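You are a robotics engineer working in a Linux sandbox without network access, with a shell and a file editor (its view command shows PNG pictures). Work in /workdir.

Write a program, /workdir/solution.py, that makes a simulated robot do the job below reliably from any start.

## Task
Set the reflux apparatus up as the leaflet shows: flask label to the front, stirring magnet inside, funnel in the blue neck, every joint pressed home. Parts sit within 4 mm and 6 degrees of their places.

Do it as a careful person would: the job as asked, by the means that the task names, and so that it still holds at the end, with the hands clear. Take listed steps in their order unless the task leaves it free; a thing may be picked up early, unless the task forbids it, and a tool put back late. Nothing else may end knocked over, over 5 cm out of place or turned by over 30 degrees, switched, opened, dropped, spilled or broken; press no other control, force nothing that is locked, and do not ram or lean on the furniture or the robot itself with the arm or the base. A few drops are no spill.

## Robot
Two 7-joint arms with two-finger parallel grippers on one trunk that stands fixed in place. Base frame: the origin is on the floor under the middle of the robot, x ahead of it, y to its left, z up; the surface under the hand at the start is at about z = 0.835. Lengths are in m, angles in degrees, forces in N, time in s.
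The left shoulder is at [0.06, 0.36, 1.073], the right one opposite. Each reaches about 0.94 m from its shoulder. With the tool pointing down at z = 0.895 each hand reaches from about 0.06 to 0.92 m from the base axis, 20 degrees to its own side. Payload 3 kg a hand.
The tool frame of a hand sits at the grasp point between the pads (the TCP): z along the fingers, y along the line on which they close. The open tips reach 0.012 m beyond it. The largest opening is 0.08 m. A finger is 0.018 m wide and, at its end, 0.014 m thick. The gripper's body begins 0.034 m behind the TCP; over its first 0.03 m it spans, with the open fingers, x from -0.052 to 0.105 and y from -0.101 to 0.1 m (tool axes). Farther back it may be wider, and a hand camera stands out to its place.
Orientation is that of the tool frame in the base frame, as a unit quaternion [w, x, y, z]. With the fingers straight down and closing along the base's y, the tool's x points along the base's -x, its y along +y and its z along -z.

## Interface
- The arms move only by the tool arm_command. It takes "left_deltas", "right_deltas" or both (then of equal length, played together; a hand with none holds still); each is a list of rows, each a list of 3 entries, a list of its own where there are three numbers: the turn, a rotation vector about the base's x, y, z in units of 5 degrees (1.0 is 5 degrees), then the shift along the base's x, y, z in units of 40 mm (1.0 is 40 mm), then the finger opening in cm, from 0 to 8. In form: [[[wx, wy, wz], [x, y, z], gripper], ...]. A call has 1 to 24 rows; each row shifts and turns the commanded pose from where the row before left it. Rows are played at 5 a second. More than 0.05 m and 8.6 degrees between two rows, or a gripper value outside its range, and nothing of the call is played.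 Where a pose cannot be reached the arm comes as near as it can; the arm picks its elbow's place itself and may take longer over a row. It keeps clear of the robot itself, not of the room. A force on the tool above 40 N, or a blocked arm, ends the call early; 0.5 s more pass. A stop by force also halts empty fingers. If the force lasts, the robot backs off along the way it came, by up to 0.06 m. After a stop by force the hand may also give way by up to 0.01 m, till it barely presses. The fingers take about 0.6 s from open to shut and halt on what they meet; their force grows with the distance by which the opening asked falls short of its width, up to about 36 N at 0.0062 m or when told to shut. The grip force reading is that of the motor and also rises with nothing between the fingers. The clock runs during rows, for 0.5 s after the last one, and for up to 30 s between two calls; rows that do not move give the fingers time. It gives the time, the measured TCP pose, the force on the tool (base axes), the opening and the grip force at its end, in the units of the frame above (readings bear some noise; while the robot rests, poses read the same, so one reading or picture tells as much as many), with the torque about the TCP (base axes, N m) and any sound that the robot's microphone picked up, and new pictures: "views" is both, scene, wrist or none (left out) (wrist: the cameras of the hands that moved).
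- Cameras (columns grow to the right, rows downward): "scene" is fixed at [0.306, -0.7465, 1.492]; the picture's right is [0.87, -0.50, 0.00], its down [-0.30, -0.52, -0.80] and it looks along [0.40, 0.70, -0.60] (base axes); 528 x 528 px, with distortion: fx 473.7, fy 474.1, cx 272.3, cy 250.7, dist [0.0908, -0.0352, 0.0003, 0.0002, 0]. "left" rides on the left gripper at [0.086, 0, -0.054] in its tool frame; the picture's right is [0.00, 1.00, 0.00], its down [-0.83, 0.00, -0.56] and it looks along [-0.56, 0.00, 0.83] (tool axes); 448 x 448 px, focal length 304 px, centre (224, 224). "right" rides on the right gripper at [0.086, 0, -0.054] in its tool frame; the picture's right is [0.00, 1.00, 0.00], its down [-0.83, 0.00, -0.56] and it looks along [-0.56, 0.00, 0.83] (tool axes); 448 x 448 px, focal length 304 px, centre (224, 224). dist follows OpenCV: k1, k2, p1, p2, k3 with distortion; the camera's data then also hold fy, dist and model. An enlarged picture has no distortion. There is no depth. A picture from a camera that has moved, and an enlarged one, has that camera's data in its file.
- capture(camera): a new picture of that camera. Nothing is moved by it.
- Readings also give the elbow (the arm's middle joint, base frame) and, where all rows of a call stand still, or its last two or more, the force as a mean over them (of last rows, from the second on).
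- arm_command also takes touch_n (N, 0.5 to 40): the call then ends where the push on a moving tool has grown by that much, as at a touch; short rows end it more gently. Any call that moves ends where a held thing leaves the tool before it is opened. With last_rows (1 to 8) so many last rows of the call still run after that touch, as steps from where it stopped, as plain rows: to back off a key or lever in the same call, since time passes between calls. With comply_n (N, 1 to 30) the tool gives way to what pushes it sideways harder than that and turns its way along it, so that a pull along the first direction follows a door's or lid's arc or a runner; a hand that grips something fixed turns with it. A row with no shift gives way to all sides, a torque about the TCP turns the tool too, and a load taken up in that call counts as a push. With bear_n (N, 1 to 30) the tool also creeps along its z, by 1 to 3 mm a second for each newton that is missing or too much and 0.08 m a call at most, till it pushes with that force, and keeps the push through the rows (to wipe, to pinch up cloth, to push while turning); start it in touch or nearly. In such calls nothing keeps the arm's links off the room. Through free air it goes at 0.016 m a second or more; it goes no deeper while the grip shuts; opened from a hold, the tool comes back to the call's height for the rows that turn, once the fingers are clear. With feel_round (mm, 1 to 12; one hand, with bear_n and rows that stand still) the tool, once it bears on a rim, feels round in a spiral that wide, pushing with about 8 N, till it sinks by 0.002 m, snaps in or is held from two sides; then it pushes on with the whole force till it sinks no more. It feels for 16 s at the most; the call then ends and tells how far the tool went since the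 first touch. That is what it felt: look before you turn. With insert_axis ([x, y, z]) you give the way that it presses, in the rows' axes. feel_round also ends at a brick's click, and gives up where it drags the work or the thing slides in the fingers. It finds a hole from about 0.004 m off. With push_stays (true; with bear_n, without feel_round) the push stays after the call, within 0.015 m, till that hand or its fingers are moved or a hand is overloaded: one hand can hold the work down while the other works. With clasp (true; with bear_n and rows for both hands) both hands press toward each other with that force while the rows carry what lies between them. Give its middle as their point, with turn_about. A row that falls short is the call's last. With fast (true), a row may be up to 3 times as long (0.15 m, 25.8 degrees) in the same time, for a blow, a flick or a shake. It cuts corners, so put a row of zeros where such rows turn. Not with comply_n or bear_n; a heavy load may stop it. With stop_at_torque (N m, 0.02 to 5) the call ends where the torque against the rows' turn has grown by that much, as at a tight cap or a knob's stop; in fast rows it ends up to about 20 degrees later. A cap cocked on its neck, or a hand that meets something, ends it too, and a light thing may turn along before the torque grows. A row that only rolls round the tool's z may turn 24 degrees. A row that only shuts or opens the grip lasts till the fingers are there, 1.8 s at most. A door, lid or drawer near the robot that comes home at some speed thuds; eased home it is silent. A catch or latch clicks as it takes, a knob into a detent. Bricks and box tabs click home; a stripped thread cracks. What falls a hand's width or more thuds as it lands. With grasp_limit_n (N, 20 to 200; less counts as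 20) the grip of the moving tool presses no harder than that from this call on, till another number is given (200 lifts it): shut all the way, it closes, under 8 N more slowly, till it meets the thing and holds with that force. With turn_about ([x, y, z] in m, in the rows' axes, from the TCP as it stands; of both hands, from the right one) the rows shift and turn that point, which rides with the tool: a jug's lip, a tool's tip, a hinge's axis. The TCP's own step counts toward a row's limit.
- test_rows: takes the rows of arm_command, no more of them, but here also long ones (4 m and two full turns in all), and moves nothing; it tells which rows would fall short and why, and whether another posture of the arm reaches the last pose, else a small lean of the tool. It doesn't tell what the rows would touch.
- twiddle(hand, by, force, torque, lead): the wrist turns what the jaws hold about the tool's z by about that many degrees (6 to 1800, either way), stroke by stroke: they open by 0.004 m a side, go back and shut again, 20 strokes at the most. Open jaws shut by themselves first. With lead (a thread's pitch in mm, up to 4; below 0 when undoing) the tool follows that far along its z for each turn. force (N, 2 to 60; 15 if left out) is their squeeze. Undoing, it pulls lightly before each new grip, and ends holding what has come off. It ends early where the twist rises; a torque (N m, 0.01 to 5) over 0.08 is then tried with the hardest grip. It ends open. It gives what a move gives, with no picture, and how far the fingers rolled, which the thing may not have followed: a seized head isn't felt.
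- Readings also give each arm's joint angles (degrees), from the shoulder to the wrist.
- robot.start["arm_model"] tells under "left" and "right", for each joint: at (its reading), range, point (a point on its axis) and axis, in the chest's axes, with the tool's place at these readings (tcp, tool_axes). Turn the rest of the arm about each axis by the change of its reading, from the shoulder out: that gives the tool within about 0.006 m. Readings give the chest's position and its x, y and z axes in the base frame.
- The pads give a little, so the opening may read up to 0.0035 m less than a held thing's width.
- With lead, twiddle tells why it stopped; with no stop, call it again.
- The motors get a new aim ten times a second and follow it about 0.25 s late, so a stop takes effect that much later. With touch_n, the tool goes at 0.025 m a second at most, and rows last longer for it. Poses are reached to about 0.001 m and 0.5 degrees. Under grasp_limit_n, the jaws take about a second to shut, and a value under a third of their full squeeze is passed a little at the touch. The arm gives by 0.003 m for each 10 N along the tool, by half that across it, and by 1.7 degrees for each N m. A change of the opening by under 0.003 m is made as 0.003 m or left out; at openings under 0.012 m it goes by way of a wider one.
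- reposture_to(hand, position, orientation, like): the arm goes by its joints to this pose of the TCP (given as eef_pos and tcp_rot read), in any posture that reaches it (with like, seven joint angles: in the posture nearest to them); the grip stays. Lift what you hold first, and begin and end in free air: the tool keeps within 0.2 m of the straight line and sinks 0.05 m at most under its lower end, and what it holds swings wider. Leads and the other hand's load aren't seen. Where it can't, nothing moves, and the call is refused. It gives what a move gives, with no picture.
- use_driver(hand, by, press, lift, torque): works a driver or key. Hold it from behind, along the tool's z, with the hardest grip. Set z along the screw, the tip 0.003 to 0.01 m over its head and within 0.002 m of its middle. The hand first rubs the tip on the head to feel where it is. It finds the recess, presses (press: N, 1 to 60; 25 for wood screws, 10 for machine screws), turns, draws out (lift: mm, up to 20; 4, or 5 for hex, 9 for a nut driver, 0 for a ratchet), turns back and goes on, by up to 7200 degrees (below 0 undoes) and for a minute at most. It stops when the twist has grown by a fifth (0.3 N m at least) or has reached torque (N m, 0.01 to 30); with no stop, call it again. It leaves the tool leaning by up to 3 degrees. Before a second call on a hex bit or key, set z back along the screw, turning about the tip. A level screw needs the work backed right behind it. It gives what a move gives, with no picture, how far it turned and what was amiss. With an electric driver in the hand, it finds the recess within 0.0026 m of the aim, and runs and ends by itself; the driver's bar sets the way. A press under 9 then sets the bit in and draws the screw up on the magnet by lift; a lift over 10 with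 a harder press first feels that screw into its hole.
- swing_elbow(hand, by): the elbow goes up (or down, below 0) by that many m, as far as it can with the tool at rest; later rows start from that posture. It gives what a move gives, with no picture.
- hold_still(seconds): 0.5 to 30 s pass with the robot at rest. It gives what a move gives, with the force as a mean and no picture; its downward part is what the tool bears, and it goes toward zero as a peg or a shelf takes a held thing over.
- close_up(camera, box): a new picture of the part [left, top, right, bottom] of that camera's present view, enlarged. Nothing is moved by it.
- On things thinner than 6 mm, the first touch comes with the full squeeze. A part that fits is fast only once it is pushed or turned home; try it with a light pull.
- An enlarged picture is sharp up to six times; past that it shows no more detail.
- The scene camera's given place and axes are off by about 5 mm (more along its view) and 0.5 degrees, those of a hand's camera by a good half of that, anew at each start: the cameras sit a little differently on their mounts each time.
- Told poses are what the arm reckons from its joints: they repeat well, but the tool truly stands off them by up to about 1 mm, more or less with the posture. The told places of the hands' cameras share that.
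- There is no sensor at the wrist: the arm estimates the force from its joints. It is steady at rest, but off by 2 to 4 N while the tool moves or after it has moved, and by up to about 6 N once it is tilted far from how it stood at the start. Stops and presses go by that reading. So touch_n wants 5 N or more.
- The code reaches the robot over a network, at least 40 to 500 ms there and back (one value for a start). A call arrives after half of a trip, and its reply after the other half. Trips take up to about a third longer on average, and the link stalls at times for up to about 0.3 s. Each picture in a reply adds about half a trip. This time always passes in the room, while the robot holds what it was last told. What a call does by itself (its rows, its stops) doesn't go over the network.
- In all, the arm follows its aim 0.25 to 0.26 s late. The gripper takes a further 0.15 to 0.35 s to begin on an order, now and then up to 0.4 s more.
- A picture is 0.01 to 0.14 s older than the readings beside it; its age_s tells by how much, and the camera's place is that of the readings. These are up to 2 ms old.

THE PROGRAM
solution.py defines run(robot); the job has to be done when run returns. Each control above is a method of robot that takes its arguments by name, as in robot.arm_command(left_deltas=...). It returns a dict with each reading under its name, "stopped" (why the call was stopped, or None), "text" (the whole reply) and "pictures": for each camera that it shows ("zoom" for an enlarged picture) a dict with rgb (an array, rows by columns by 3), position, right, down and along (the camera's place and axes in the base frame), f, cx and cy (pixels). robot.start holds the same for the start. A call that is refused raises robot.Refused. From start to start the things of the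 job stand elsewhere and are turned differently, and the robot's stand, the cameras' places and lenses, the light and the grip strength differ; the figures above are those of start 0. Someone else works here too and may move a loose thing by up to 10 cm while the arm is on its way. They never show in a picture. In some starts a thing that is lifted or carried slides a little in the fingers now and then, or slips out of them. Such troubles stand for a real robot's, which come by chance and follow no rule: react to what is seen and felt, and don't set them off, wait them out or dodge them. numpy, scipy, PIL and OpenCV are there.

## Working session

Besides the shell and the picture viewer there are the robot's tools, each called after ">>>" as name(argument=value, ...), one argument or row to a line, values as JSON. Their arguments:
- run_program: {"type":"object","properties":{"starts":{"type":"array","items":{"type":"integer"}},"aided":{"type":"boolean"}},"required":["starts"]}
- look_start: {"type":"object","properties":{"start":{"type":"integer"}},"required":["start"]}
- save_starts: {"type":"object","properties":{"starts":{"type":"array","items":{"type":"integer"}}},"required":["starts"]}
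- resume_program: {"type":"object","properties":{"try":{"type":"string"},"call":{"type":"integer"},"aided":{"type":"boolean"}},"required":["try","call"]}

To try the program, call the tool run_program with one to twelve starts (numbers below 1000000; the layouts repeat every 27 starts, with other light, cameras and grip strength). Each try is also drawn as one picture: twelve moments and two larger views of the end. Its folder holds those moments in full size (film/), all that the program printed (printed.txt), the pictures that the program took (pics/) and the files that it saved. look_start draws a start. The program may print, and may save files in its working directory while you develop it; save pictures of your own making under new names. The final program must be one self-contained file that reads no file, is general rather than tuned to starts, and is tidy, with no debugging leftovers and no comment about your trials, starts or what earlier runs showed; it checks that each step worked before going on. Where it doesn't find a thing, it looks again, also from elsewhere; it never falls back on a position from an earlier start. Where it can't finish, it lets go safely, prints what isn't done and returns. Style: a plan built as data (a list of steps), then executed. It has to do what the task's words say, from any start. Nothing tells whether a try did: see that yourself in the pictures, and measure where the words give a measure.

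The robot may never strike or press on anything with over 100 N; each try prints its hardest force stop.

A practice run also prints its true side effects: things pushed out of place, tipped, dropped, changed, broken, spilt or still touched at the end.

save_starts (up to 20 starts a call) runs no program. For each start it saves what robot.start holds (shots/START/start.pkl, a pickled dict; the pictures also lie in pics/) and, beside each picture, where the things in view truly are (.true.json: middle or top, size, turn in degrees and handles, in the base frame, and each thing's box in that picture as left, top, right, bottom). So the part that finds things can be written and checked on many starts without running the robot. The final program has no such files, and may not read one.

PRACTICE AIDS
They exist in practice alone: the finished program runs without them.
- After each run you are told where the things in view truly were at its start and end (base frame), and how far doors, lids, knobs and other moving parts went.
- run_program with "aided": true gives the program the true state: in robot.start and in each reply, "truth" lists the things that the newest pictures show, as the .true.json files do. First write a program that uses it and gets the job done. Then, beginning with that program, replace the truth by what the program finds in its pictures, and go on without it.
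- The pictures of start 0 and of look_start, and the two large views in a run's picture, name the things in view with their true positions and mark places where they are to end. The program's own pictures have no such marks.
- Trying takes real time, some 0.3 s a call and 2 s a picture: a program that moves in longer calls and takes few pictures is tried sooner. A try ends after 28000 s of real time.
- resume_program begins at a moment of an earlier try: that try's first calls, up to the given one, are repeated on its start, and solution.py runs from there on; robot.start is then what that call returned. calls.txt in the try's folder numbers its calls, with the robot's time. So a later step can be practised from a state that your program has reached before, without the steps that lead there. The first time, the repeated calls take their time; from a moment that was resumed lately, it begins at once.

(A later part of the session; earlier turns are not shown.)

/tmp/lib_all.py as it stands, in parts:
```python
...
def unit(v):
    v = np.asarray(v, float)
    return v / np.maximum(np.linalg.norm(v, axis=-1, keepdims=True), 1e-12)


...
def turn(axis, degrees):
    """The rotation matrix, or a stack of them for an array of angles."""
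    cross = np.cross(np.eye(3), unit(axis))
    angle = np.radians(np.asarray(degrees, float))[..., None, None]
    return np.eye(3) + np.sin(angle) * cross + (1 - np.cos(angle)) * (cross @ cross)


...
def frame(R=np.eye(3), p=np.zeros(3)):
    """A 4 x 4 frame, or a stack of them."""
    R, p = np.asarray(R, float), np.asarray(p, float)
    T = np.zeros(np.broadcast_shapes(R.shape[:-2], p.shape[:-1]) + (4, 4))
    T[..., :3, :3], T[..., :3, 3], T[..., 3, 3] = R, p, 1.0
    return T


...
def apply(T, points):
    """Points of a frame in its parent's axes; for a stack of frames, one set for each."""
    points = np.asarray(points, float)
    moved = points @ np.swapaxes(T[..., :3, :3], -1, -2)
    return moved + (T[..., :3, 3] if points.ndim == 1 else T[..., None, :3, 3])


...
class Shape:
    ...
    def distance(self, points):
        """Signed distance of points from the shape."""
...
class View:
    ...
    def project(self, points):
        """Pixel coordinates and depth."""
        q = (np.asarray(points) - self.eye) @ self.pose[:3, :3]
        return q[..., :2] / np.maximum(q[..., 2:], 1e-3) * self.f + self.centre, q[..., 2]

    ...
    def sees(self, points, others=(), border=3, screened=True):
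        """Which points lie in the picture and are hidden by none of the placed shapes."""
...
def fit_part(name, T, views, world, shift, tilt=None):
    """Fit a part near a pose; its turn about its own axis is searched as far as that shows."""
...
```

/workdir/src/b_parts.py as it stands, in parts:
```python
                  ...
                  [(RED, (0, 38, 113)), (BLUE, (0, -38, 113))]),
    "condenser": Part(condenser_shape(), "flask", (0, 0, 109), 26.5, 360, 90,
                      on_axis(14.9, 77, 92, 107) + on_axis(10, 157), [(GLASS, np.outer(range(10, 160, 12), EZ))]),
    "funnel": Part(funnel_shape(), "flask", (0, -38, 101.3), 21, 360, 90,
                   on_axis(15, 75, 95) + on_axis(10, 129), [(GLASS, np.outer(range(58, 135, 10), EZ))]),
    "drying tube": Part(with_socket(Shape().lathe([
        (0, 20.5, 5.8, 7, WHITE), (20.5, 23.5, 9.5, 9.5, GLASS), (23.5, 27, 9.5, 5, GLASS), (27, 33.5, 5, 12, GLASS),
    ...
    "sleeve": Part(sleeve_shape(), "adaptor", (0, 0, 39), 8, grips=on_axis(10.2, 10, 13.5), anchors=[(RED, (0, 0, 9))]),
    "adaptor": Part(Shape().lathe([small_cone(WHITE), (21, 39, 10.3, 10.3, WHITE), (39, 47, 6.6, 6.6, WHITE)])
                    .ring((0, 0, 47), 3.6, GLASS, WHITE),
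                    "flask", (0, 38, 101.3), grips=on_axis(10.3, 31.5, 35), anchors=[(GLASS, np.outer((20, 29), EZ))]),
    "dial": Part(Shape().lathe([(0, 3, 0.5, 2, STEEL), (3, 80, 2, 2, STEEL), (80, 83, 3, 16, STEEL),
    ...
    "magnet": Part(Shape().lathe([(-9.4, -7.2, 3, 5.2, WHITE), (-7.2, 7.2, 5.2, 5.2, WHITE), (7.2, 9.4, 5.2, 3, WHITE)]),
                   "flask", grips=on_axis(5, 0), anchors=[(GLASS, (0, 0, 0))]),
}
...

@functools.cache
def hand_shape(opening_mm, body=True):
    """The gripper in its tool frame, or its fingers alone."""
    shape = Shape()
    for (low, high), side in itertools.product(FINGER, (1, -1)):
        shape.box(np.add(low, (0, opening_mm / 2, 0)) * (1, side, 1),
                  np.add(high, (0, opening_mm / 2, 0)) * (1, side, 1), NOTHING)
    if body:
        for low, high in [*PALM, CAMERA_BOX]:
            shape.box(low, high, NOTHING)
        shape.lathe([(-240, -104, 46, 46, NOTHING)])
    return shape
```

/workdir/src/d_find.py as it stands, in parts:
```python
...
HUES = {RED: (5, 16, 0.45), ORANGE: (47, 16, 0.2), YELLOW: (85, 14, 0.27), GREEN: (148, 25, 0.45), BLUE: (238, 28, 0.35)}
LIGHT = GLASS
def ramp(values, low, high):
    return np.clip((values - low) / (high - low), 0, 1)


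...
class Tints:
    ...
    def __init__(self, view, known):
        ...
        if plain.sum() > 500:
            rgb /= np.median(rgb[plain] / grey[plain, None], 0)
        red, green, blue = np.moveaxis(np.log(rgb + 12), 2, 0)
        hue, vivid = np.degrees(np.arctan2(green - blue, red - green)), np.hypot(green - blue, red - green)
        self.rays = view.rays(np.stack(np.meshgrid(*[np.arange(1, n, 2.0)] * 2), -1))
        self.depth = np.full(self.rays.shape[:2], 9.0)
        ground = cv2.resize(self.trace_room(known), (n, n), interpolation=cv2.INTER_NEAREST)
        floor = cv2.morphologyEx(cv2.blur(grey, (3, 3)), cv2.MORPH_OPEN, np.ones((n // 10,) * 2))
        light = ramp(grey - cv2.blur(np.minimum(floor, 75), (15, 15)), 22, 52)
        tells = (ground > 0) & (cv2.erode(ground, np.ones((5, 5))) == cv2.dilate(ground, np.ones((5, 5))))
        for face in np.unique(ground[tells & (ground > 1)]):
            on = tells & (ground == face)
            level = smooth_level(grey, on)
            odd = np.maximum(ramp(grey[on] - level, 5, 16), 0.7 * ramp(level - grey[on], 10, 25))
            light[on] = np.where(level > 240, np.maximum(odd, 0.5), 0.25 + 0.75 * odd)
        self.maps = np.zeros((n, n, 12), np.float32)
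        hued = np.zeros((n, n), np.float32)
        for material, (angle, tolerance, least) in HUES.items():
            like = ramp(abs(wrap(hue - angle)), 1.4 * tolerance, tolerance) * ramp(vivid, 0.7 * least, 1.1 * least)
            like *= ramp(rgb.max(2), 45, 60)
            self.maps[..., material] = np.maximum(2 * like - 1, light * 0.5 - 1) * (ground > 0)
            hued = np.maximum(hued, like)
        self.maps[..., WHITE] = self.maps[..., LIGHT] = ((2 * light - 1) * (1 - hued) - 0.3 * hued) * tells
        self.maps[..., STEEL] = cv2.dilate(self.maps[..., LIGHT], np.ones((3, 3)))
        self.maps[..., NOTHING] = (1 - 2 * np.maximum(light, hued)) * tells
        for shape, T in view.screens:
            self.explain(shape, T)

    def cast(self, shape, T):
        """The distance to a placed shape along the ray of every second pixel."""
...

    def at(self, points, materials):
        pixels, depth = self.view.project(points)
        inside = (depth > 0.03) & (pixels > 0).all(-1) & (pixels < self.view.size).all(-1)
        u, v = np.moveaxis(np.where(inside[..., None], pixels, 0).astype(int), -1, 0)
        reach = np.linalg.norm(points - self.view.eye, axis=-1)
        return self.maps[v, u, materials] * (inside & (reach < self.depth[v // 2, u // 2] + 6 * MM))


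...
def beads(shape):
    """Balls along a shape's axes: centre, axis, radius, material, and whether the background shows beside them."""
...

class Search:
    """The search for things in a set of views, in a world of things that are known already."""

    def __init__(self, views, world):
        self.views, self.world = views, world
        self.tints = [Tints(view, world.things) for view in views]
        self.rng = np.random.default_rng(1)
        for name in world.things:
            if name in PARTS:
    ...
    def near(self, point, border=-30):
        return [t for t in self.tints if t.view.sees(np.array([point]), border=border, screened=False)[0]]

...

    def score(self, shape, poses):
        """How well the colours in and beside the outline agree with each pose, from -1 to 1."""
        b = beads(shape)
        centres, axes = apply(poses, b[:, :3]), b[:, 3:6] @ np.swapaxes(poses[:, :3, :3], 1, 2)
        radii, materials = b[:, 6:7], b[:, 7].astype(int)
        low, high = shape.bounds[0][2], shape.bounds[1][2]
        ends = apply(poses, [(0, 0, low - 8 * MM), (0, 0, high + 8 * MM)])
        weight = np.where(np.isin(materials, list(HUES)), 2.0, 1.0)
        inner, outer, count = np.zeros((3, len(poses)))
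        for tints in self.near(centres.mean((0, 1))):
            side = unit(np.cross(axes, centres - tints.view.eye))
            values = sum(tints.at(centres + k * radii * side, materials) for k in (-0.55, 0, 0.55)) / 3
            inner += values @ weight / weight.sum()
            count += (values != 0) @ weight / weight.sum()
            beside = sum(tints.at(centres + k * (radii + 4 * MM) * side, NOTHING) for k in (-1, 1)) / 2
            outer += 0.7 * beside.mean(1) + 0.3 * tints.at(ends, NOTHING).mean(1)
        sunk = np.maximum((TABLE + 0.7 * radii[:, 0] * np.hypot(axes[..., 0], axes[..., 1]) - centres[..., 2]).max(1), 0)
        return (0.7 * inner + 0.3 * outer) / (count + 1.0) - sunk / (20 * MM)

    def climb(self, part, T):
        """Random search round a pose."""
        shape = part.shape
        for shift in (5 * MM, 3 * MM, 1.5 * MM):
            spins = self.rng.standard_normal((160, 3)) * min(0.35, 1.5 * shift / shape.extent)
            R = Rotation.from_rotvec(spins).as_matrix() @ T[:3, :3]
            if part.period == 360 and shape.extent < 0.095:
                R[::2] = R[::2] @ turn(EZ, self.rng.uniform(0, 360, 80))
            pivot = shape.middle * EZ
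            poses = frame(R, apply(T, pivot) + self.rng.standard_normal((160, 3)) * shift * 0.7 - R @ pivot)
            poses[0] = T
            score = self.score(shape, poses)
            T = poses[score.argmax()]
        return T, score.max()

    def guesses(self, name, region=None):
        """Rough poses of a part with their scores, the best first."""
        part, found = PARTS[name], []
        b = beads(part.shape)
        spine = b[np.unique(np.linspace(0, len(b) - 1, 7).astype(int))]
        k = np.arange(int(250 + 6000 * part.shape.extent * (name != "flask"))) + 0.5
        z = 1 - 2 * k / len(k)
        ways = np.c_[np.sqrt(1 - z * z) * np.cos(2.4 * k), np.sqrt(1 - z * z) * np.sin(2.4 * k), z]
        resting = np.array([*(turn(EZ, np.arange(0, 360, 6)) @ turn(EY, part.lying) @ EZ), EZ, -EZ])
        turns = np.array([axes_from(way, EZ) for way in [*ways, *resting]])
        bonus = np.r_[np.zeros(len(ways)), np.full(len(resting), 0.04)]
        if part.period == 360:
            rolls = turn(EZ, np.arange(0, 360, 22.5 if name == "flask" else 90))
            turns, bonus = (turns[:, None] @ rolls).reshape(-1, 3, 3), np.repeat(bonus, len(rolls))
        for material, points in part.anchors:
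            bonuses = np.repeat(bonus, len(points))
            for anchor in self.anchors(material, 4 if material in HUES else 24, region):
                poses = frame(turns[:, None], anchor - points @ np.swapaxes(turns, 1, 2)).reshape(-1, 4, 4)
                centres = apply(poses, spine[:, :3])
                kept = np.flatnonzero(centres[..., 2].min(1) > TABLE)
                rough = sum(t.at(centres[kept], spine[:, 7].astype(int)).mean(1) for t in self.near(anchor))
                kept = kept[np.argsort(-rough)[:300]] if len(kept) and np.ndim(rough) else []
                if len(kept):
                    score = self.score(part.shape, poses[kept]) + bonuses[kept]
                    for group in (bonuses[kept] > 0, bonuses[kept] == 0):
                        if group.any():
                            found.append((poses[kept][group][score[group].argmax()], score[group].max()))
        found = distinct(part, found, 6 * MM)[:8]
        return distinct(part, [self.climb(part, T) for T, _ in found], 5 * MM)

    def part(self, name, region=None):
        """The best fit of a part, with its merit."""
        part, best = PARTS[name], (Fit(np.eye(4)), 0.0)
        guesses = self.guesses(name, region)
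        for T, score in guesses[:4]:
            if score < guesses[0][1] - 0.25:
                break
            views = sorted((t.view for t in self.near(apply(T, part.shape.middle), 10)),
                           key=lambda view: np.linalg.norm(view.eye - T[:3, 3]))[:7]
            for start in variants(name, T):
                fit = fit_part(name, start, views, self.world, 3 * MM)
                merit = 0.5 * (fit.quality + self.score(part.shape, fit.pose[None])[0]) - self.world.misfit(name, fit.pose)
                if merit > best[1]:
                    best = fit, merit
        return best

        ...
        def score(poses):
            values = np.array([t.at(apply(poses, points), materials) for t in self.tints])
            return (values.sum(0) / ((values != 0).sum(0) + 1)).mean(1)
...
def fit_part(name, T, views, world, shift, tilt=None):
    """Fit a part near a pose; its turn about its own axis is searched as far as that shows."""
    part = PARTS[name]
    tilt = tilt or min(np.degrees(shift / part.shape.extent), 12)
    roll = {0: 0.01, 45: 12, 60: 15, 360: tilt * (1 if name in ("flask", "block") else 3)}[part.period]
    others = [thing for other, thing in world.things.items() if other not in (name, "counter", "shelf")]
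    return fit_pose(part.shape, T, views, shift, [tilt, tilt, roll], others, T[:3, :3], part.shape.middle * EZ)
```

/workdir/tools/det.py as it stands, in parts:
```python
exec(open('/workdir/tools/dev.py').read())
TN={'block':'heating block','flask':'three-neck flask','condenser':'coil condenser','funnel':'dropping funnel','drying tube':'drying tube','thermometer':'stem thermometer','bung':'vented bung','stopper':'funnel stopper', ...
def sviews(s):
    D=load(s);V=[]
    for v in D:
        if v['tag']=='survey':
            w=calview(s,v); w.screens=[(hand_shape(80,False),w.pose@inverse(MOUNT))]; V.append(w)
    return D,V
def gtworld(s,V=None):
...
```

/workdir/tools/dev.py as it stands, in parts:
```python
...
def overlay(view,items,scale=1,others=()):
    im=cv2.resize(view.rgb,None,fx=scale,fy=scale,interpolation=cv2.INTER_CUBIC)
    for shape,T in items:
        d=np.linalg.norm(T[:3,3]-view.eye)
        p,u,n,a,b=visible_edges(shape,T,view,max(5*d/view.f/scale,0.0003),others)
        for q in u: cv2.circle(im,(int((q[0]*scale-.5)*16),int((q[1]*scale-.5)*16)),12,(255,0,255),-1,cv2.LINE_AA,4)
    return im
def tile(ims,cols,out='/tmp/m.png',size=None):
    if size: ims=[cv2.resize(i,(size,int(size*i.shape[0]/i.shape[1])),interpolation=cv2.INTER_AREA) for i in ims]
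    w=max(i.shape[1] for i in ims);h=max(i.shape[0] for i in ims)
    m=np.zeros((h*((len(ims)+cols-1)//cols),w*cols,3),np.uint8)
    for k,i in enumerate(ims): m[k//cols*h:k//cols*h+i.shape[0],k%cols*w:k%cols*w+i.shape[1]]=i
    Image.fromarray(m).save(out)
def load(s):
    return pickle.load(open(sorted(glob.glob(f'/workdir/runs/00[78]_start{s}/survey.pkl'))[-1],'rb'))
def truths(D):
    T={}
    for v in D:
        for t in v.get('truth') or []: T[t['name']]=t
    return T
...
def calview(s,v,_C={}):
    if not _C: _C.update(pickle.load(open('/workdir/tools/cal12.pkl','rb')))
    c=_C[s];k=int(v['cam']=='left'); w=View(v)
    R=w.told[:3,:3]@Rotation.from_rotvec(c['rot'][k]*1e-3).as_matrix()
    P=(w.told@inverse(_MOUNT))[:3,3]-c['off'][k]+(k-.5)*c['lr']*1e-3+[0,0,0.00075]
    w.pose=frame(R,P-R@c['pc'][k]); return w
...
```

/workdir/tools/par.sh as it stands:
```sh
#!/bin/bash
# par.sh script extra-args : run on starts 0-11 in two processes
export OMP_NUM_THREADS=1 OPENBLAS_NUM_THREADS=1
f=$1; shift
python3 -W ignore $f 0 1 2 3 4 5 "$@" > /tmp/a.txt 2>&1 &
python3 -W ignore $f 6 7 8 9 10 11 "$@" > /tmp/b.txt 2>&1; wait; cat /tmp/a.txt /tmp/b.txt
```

View /tmp/m.png

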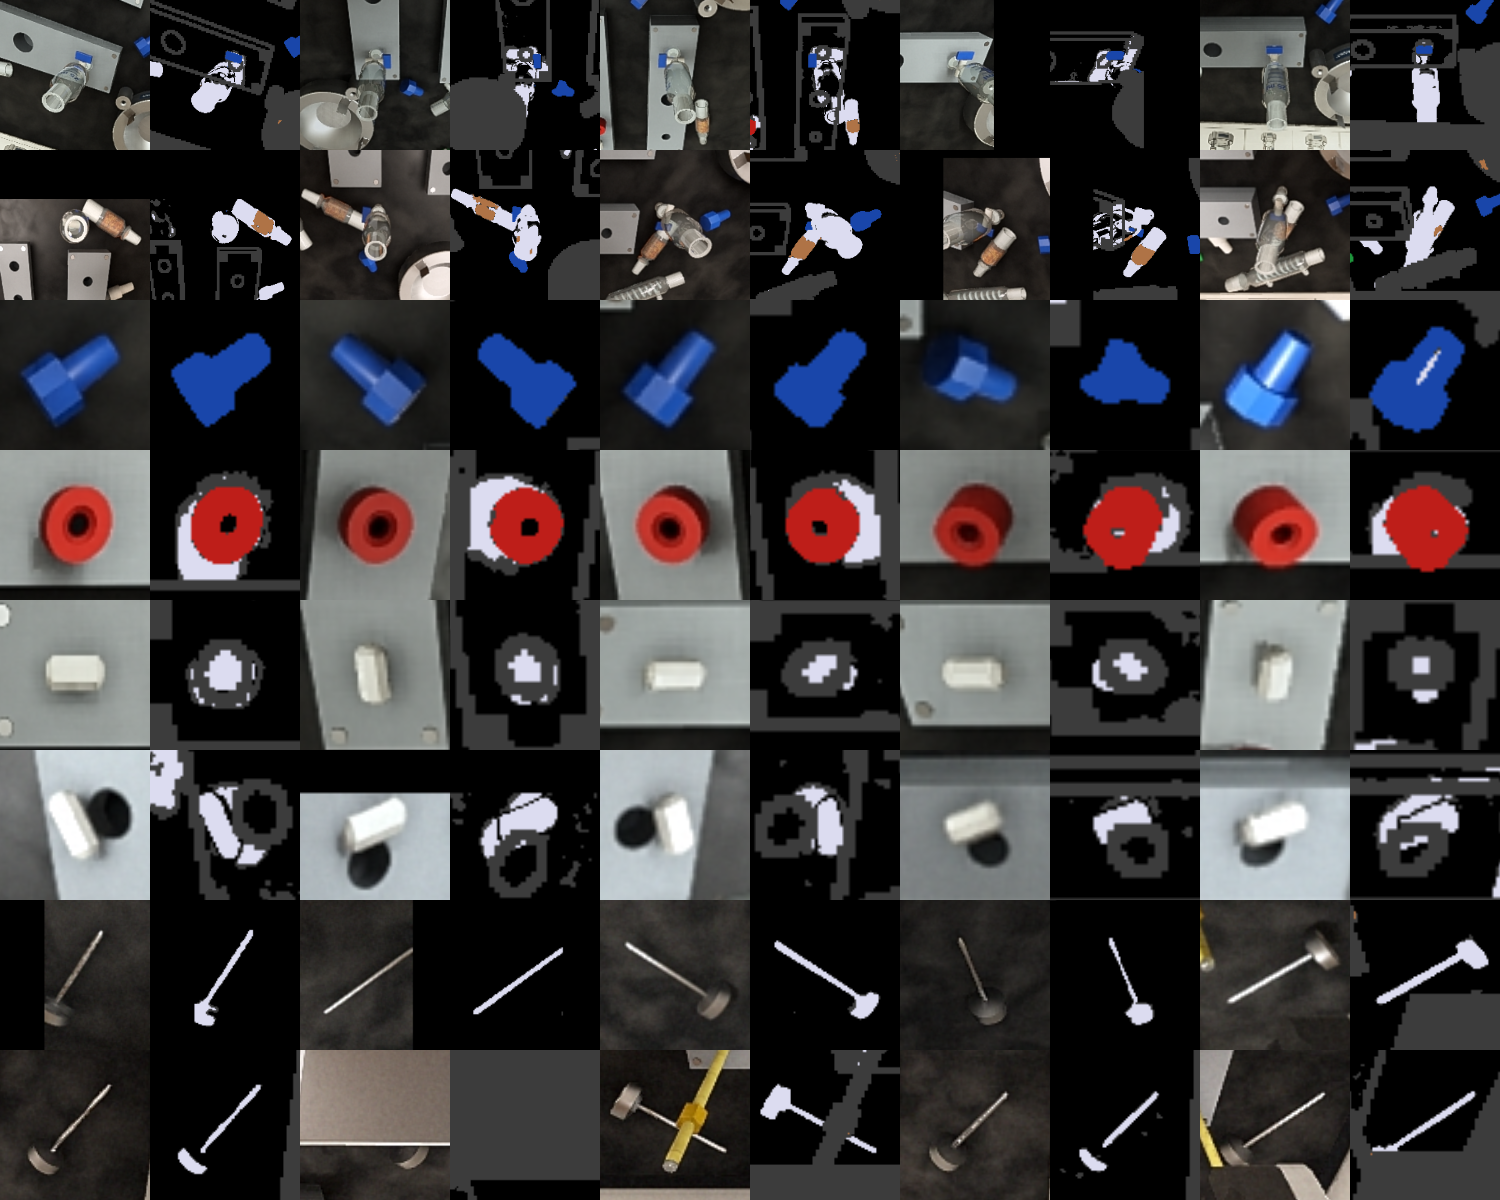

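```bash
cd /workdir && python3 - <<'E'
s=open('src/d_find.py').read()
s=s.replace('''        light = ramp(grey - cv2.blur(np.minimum(floor, 75), (15, 15)), 22, 52)
''','''        excess = grey - cv2.blur(np.minimum(floor, 75), (15, 15))
        light, white = ramp(excess, 22, 52), ramp(excess, 40, 100)
''')
s=s.replace('''            odd = np.maximum(ramp(grey[on] - level, 5, 16), 0.7 * ramp(level - grey[on], 10, 25))
            light[on] = np.where(level > 240, np.maximum(odd, 0.5), 0.25 + 0.75 * odd)
''','''            white[on] = np.where(level > 240, 0.5, 0.15 + 0.85 * ramp(grey[on] - level, 5, 20))
            light[on] = np.maximum(white[on], 0.25 + 0.25 * ramp(level - grey[on], 8, 20))
''')
s=s.replace('''        self.maps[..., WHITE] = self.maps[..., LIGHT] = ((2 * light - 1) * (1 - hued) - 0.3 * hued) * tells
''','''        self.maps[..., WHITE] = ((2 * white - 1) * (1 - hued) - 0.3 * hued) * tells
        self.maps[..., LIGHT] = ((2 * light - 1) * (1 - hued) - 0.3 * hued) * tells
''')
a=s.index('@functools.cache\ndef beads');b=s.index('class Search')
s=s[:a]+'''@functools.cache
def spine(shape):
    """A few points well inside a shape, and their materials."""
    rows = []
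    for cone in shape.cones:
        count = int(round(cone[6] / (6 * MM)))
        rows += [[*(cone[:3] + cone[3:6] * cone[6] * (k + 0.5) / count), cone[9]] for k in range(count)]
    rows = np.array(rows + [[*T[:3, 3], material] for T, _, material in shape.boxes[:1]])
    rows = rows[np.unique(np.linspace(0, len(rows) - 1, 8).astype(int))]
    return rows[:, :3], rows[:, 3].astype(int)


@functools.cache
def probes(shape, count=160):
    """Pairs of points just outside and just inside a shape, with their normals and the materials within."""
    rng, skin = np.random.default_rng(0), shape.skin(0.002)
    points = skin[rng.integers(len(skin), size=4000)] + 4 * MM * unit(rng.standard_normal((4000, 3)))
    points = points[shape.distance(points) > 1.5 * MM]
    normals = unit(np.stack([shape.distance(points + d) - shape.distance(points - d) for d in np.eye(3) * MM], 1))
    surface = points - normals * shape.distance(points)[:, None]
    features, chosen = np.c_[surface / shape.extent, 0.4 * normals], [0]
    gaps = np.full(len(points), np.inf)
    for _ in range(count - 1):
        gaps = np.minimum(gaps, np.linalg.norm(features - features[chosen[-1]], axis=1))
        chosen.append(gaps.argmax())
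    surface, normals = surface[chosen], normals[chosen]
    inner = surface - 2 * MM * normals
    materials = np.array([shape.cast(p + 3 * MM * n, -n[None])[1][0] for p, n in zip(inner, normals)])
    kept = materials != NOTHING
    return (surface + 2.5 * MM * normals)[kept], inner[kept], normals[kept], materials[kept]


'''+s[b:]
a=s.index('    def score(self, shape');b=s.index('    def climb')
s=s[:a]+'''    def score(self, shape, poses):
        """How well the colours in and beside the outline agree with each pose, from -1 to 1."""
        outer, inner, normals, materials = probes(shape)
        outer, inner, normals = apply(poses, outer), apply(poses, inner), normals @ np.swapaxes(poses[:, :3, :3], 1, 2)
        worth = np.where(np.isin(materials, list(HUES)), 2.0, 1.0)
        sums = np.zeros((2, 2, len(poses)))
        for tints in self.near(inner.mean((0, 1)))[:7]:
            facing = dot(normals, unit(tints.view.eye - inner.mean(1))[:, None])
            for k, (points, kinds, weight) in enumerate(((inner, materials, ramp(facing, -0.3, 0) * (1.1 - facing) * worth),
                                                         (outer, np.zeros_like(materials), ramp(abs(facing), 0.4, 0.1)))):
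                n, m = np.nonzero(weight > 0)
                values, weight = tints.at(points[n, m], kinds[m]), (weight / weight.sum(1, keepdims=True))[n, m]
                sums[k] += [np.bincount(n, weight * x, len(poses)) for x in (values, values != 0)]
        sunk = np.maximum(TABLE - inner[..., 2].min(1), 0)
        return [0.6, 0.4] @ (sums[:, 0] / (sums[:, 1] + 0.8)) - sunk / (20 * MM)

'''+s[b:]
s=s.replace('''        return [t for t in self.tints if t.view.sees(np.array([point]), border=border, screened=False)[0]]''','''        """The views that have this point in them, the nearest first."""
        return sorted((t for t in self.tints if t.view.sees(np.array([point]), border=border, screened=False)[0]),
                      key=lambda t: np.linalg.norm(t.view.eye - point))''')
s=s.replace('''        b = beads(part.shape)
        spine = b[np.unique(np.linspace(0, len(b) - 1, 7).astype(int))]
''','''        core, materials = spine(part.shape)
''').replace("centres = apply(poses, spine[:, :3])","centres = apply(poses, core)").replace("spine[:, 7].astype(int)","materials").replace("[:300] if len(kept)","[:150] if len(kept)")
s=s.replace('''            views = sorted((t.view for t in self.near(apply(T, part.shape.middle), 10)),
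                           key=lambda view: np.linalg.norm(view.eye - T[:3, 3]))[:7]
''','''            views = [t.view for t in self.near(apply(T, part.shape.middle), 10)[:7]]
''')
s=s.replace("for T, score in guesses[:4]:","for T, score in guesses[:5]:")
s=s.replace("""            rolls = turn(EZ, np.arange(0, 360, 22.5 if name == "flask" else 90))
            turns, bonus = (turns[:, None] @ rolls).reshape(-1, 3, 3), np.repeat(bonus, len(rolls))
""","""            rolls = turn(EZ, np.arange(0, 360, 22.5 if name == "flask" else 90))
            turns, bonus = (turns[:, None] @ rolls).reshape(-1, 3, 3), np.repeat(bonus, len(rolls))
            turns, bonus = np.vstack([turns, turn(EZ, np.arange(0, 360, 15))]), np.r_[bonus, np.full(24, 0.04)]
""")
s=s.replace("tilt = tilt or min(np.degrees(shift / part.shape.extent), 12)","tilt = tilt or min(1.3 * np.degrees(shift / part.shape.extent), 14)")
open('src/d_find.py','w').write(s)
s=open('src/b_parts.py').read()
s=s.replace("[(GLASS, np.outer(range(58, 135, 10), EZ))]","[(GLASS, np.outer(range(58, 135, 10), EZ)), (BLUE, (16, 0, 38.5))]")
s=s.replace("anchors=[(GLASS, np.outer((20, 29), EZ))]","anchors=[(WHITE, np.outer((20, 29), EZ))]").replace("anchors=[(GLASS, (0, 0, 0))]","anchors=[(WHITE, (0, 0, 0))]")
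a=s.index('    "condenser": Part');b=s.index('    "drying tube": Part');c=s.index('    "adaptor": Part')
s=s[:a]+s[b:c]+s[a:b]+s[c:]
open('src/b_parts.py','w').write(s)
E
time tools/par.sh tools/det.py funn stop slee adap dial magn
```

```text
0 stop q0.82 m0.74 e2.1 1s; slee q0.77 m0.67 e1.0 2s; funn q0.66 m0.51 e1.0 9s; adap q0.94 m0.76 e0.9 3s; dial q0.74 m0.70 e0.4 5s; !!magn q0.79 m0.63 e4.5 2s;
1 stop q0.75 m0.61 e1.0 r22 1s; slee q0.82 m0.69 e1.7 2s; funn q0.75 m0.57 e0.6 9s; adap q0.96 m0.81 e0.6 3s; dial q0.74 m0.71 e1.5 4s; !!magn q0.86 m0.77 e213.9 2s;
2 stop q0.76 m0.71 e0.5 r6 1s; slee q0.72 m0.62 e1.9 2s; funn q0.56 m0.43 e0.9 8s; adap q0.94 m0.75 e1.5 3s; dial q0.77 m0.69 e3.7 5s; !!magn q0.69 m0.58 e7.0 2s;
3 stop q0.78 m0.72 e1.6 r19 2s; slee q0.73 m0.65 e0.6 2s; funn q0.85 m0.73 e0.6 r7 7s; adap q0.94 m0.77 e1.7 3s; dial q0.63 m0.54 e3.0 6s; !!magn q0.76 m0.61 e4.1 2s;
4 stop q0.82 m0.76 e0.5 r9 1s; slee q0.73 m0.62 e1.0 2s; funn q0.64 m0.47 e0.7 9s; adap q0.93 m0.73 e1.2 2s; dial q0.91 m0.82 e0.9 4s; !!magn q0.82 m0.69 e4.8 2s;
5 stop q0.78 m0.72 e0.7 r5 1s; slee q0.74 m0.64 e1.7 2s; funn q0.68 m0.49 e0.7 r3 8s; adap q0.94 m0.83 e0.4 3s; dial q0.79 m0.74 e0.7 5s; !!magn q0.80 m0.68 e6.7 2s;
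6 stop q0.81 m0.73 e1.4 2s; slee q0.70 m0.56 e1.7 2s; funn q0.77 m0.58 e0.3 11s; adap q0.95 m0.77 e0.6 2s; dial q0.70 m0.65 e0.8 4s; !!magn q0.73 m0.61 e6.6 1s;
7 stop q0.77 m0.68 e2.3 r19 2s; slee q0.74 m0.62 e1.1 3s; funn q0.86 m0.78 e0.5 7s; adap q0.94 m0.80 e1.4 3s; dial q0.89 m0.80 e1.9 5s; !!magn q0.74 m0.64 e5.7 2s;
8 stop q0.85 m0.72 e1.7 r15 2s; slee q0.69 m0.59 e1.8 2s; funn q0.83 m0.72 e0.8 6s; adap q0.93 m0.77 e2.3 3s; dial q0.87 m0.79 e0.5 4s; magn q0.64 m0.58 e3.6 2s;
9 stop q0.72 m0.61 e0.6 2s; slee q0.77 m0.65 e1.0 2s; funn q0.87 m0.76 e0.4 7s; adap q0.96 m0.83 e1.5 1s; dial q0.71 m0.65 e0.5 3s; magn q0.69 m0.58 e1.9 0s;
10 stop q0.74 m0.65 e1.1 2s; slee q0.67 m0.57 e1.1 2s; funn q0.84 m0.75 e0.9 7s; adap q0.89 m0.73 e1.8 2s; dial q0.77 m0.72 e2.8 4s; magn q0.72 m0.61 e3.5 1s;
11 stop q0.72 m0.70 e2.2 2s; slee q0.60 m0.50 e1.6 1s; funn q0.57 m0.45 e1.6 9s; adap q0.93 m0.81 e3.0 3s; dial q0.71 m0.64 e1.0 5s; !!magn q0.61 m0.56 e7.4 2s;
real	2m28.137s
user	4m43.176s
sys	0m4.795s
```

```bash
cd /workdir && cat > /tmp/t.py <<'E'
__name__='x'
exec(open('/workdir/tools/det.py').read())
ims=[]
for s in (0,1,5,11):
    D,V=sviews(s);W,G=gtworld(s,V);P=pickle.load(open(f'/tmp/world{s}.pkl','rb'))['magnet']
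    print(s,P[:3,3]*1e3,P[:3,2],G['magnet'][:3,3]*1e3,G['magnet'][:3,2],truths(D)[TN['magnet']])
    Z=[calview(s,v) for v in D if v['tag']==TN['magnet']][:3]
    for v in Z+[Z[0]]*(3-len(Z)): ims.append(overlay(v,[(PARTS['magnet'].shape,G['magnet'])]))
    for v in sorted([v for v in V if v.sees(P[None,:3,3])[0]],key=lambda v:np.linalg.norm(v.eye-P[:3,3]))[:2]:
        im=overlay(v,[(PARTS['magnet'].shape,P)],6);u=v.project(P[:3,3])[0]*6
        ims.append(cv2.getRectSubPix(im,(448,448),tuple(u)))
tile(ims,5,size=300)
E
OMP_NUM_THREADS=1 python3 -W ignore /tmp/t.py
```

```text
0 [ 624.798 -390.601  868.356] [-0.022 -0.906 -0.423] [ 625.152 -390.291  868.038] [-0.005 -1.     0.008] {'name': 'stirring magnet', 'centre': [0.625, -0.39, 0.868], 'size': [0.019, 0.01, 0.01], 'yaw': -90.0, 'tilt': 0, 'foot_top_z': [0.863, 0.873]}
1 [ 831.222 -382.864  847.378] [ 0.863 -0.48   0.16 ] [ 626.938 -413.834  868.244] [ 0.006  1.    -0.007] {'name': 'stirring magnet', 'centre': [0.626, -0.415, 0.868], 'size': [0.019, 0.01, 0.01], 'yaw': -90.0, 'tilt': 0, 'foot_top_z': [0.863, 0.873]}
5 [ 612.861 -292.885  870.487] [-0.501  0.737  0.454] [ 613.366 -292.706  868.529] [ 0.368 -0.93  -0.009] {'name': 'stirring magnet', 'centre': [0.614, -0.293, 0.868], 'size': [0.019, 0.01, 0.01], 'yaw': -69.0, 'tilt': 0, 'foot_top_z': [0.863, 0.873]}
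11 [ 625.044 -389.703  870.459] [-0.001 -0.796 -0.606] [ 624.732 -389.706  869.047] [ 0.007  1.    -0.007] {'name': 'stirring magnet', 'centre': [0.625, -0.39, 0.868], 'size': [0.019, 0.01, 0.01], 'yaw': -90.0, 'tilt': 0, 'foot_top_z': [0.863, 0.873]}
```

View /tmp/m.png

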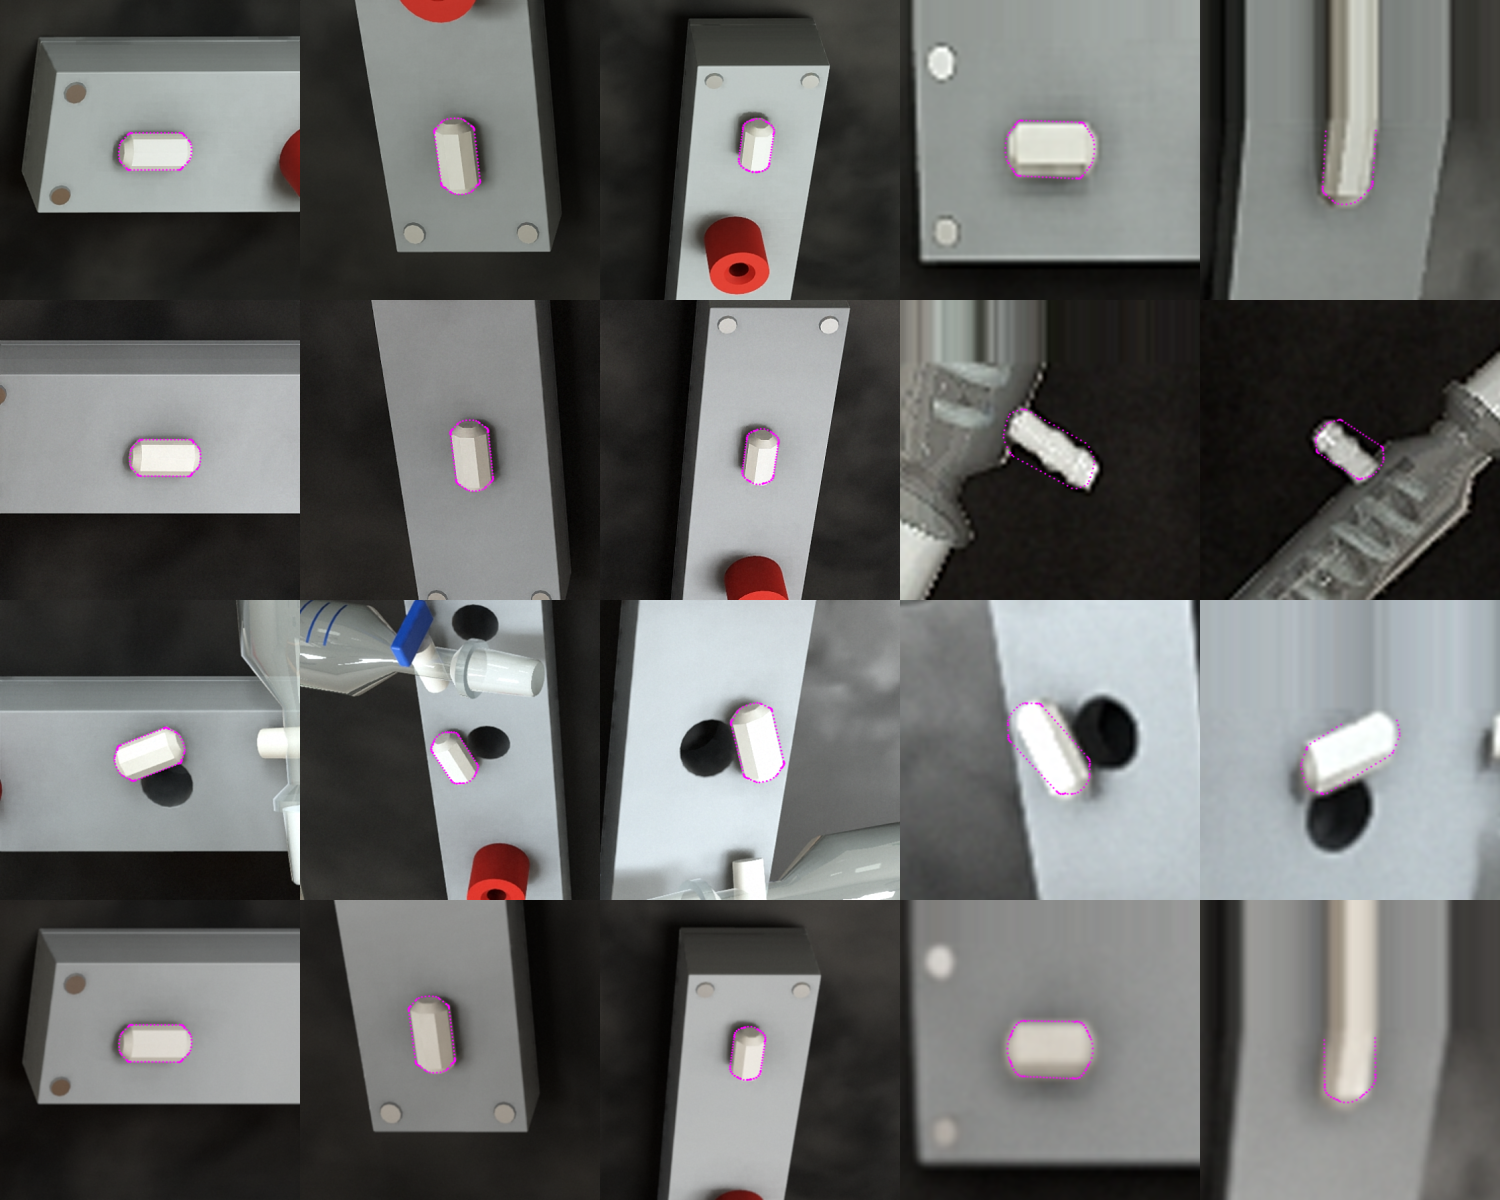

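```bash
cd /workdir && cat > /tmp/t.py <<'E'
__name__='x'
exec(open('/workdir/tools/det.py').read())
import json
D,V=sviews(1);W,G=gtworld(1,V)
for r in (90,-90):
    P=G['condenser']@frame(turn(EZ,r));f=fit_part('condenser',P,[v for v in V if v.sees(P[None,:3,3])[0]],W,2*MM);print(r,f.quality)
    if f.quality>0.86: G2=dict(G,condenser=f.pose)
pickle.dump(G2,open('/workdir/tools/gt1.pkl','wb'))
ims=[]
for s in range(20):
    T={}
    for f in glob.glob(f'/workdir/shots/{s}/pics/*.true.json'):
        j=json.load(open(f))
        for t in (j if isinstance(j,list) else j.get('things',j.get('truth',[]))): T[t['name']]=t
    if 'stem thermometer' not in T: print(s,'no thermo',list(T));continue
    o=np.array(T['stem thermometer']['centre'][:2])-[.151,.591]
    im=np.full((260,380,3),40,np.uint8);k=0.42
    def px(p): return (int(285-p[1]*1e3*k),int(215-p[0]*1e3*k))
    cv2.line(im,px((-.087,.7)),px((-.087,-.206)),(90,90,90));cv2.line(im,px((.5,-.206)),px((-.087,-.206)),(90,90,90))
    for (x,y),(a,b),h in RACKS: cv2.rectangle(im,px(((x-a)/1e3,(y-b)/1e3)),px(((x+a)/1e3,(y+b)/1e3)),(130,130,130),-1)
    for n,tn in list(TN.items())+[('leaflet','leaflet')]:
        if tn not in T: continue
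        t=T[tn];c=np.array(t['centre'][:2])-o
        if n=='leaflet':
            R=turn(EZ,t['yaw']+90)[:2,:2];cv2.polylines(im,[np.array([px(c+R@[a*.0965,b*.21]) for a,b in((1,1),(1,-1),(-1,-1),(-1,1))])],True,(255,255,255))
        elif n=='block':
            cv2.circle(im,px(c),int(68*k),(255,200,0),2);cv2.line(im,px(c),px(c+turn(EZ,t['yaw']-90)[:2,0]*.068),(255,200,0),2)
        else:
            cv2.circle(im,px(c),int((52 if n=='flask' else 10)*k),(0,255,255) if t['tilt']>30 else (255,80,255),1);cv2.putText(im,n[:3],px(c),0,0.35,(200,200,200))
    cv2.circle(im,px((0.62-o[0],-o[1])),3,(255,0,0),-1);cv2.putText(im,str(s),(3,14),0,0.5,(255,255,0))
    ims.append(im)
tile(ims,4)
E
OMP_NUM_THREADS=1 python3 -W ignore /tmp/t.py
```

```text
90 0.760638153662765
-90 0.8910966988446741
```

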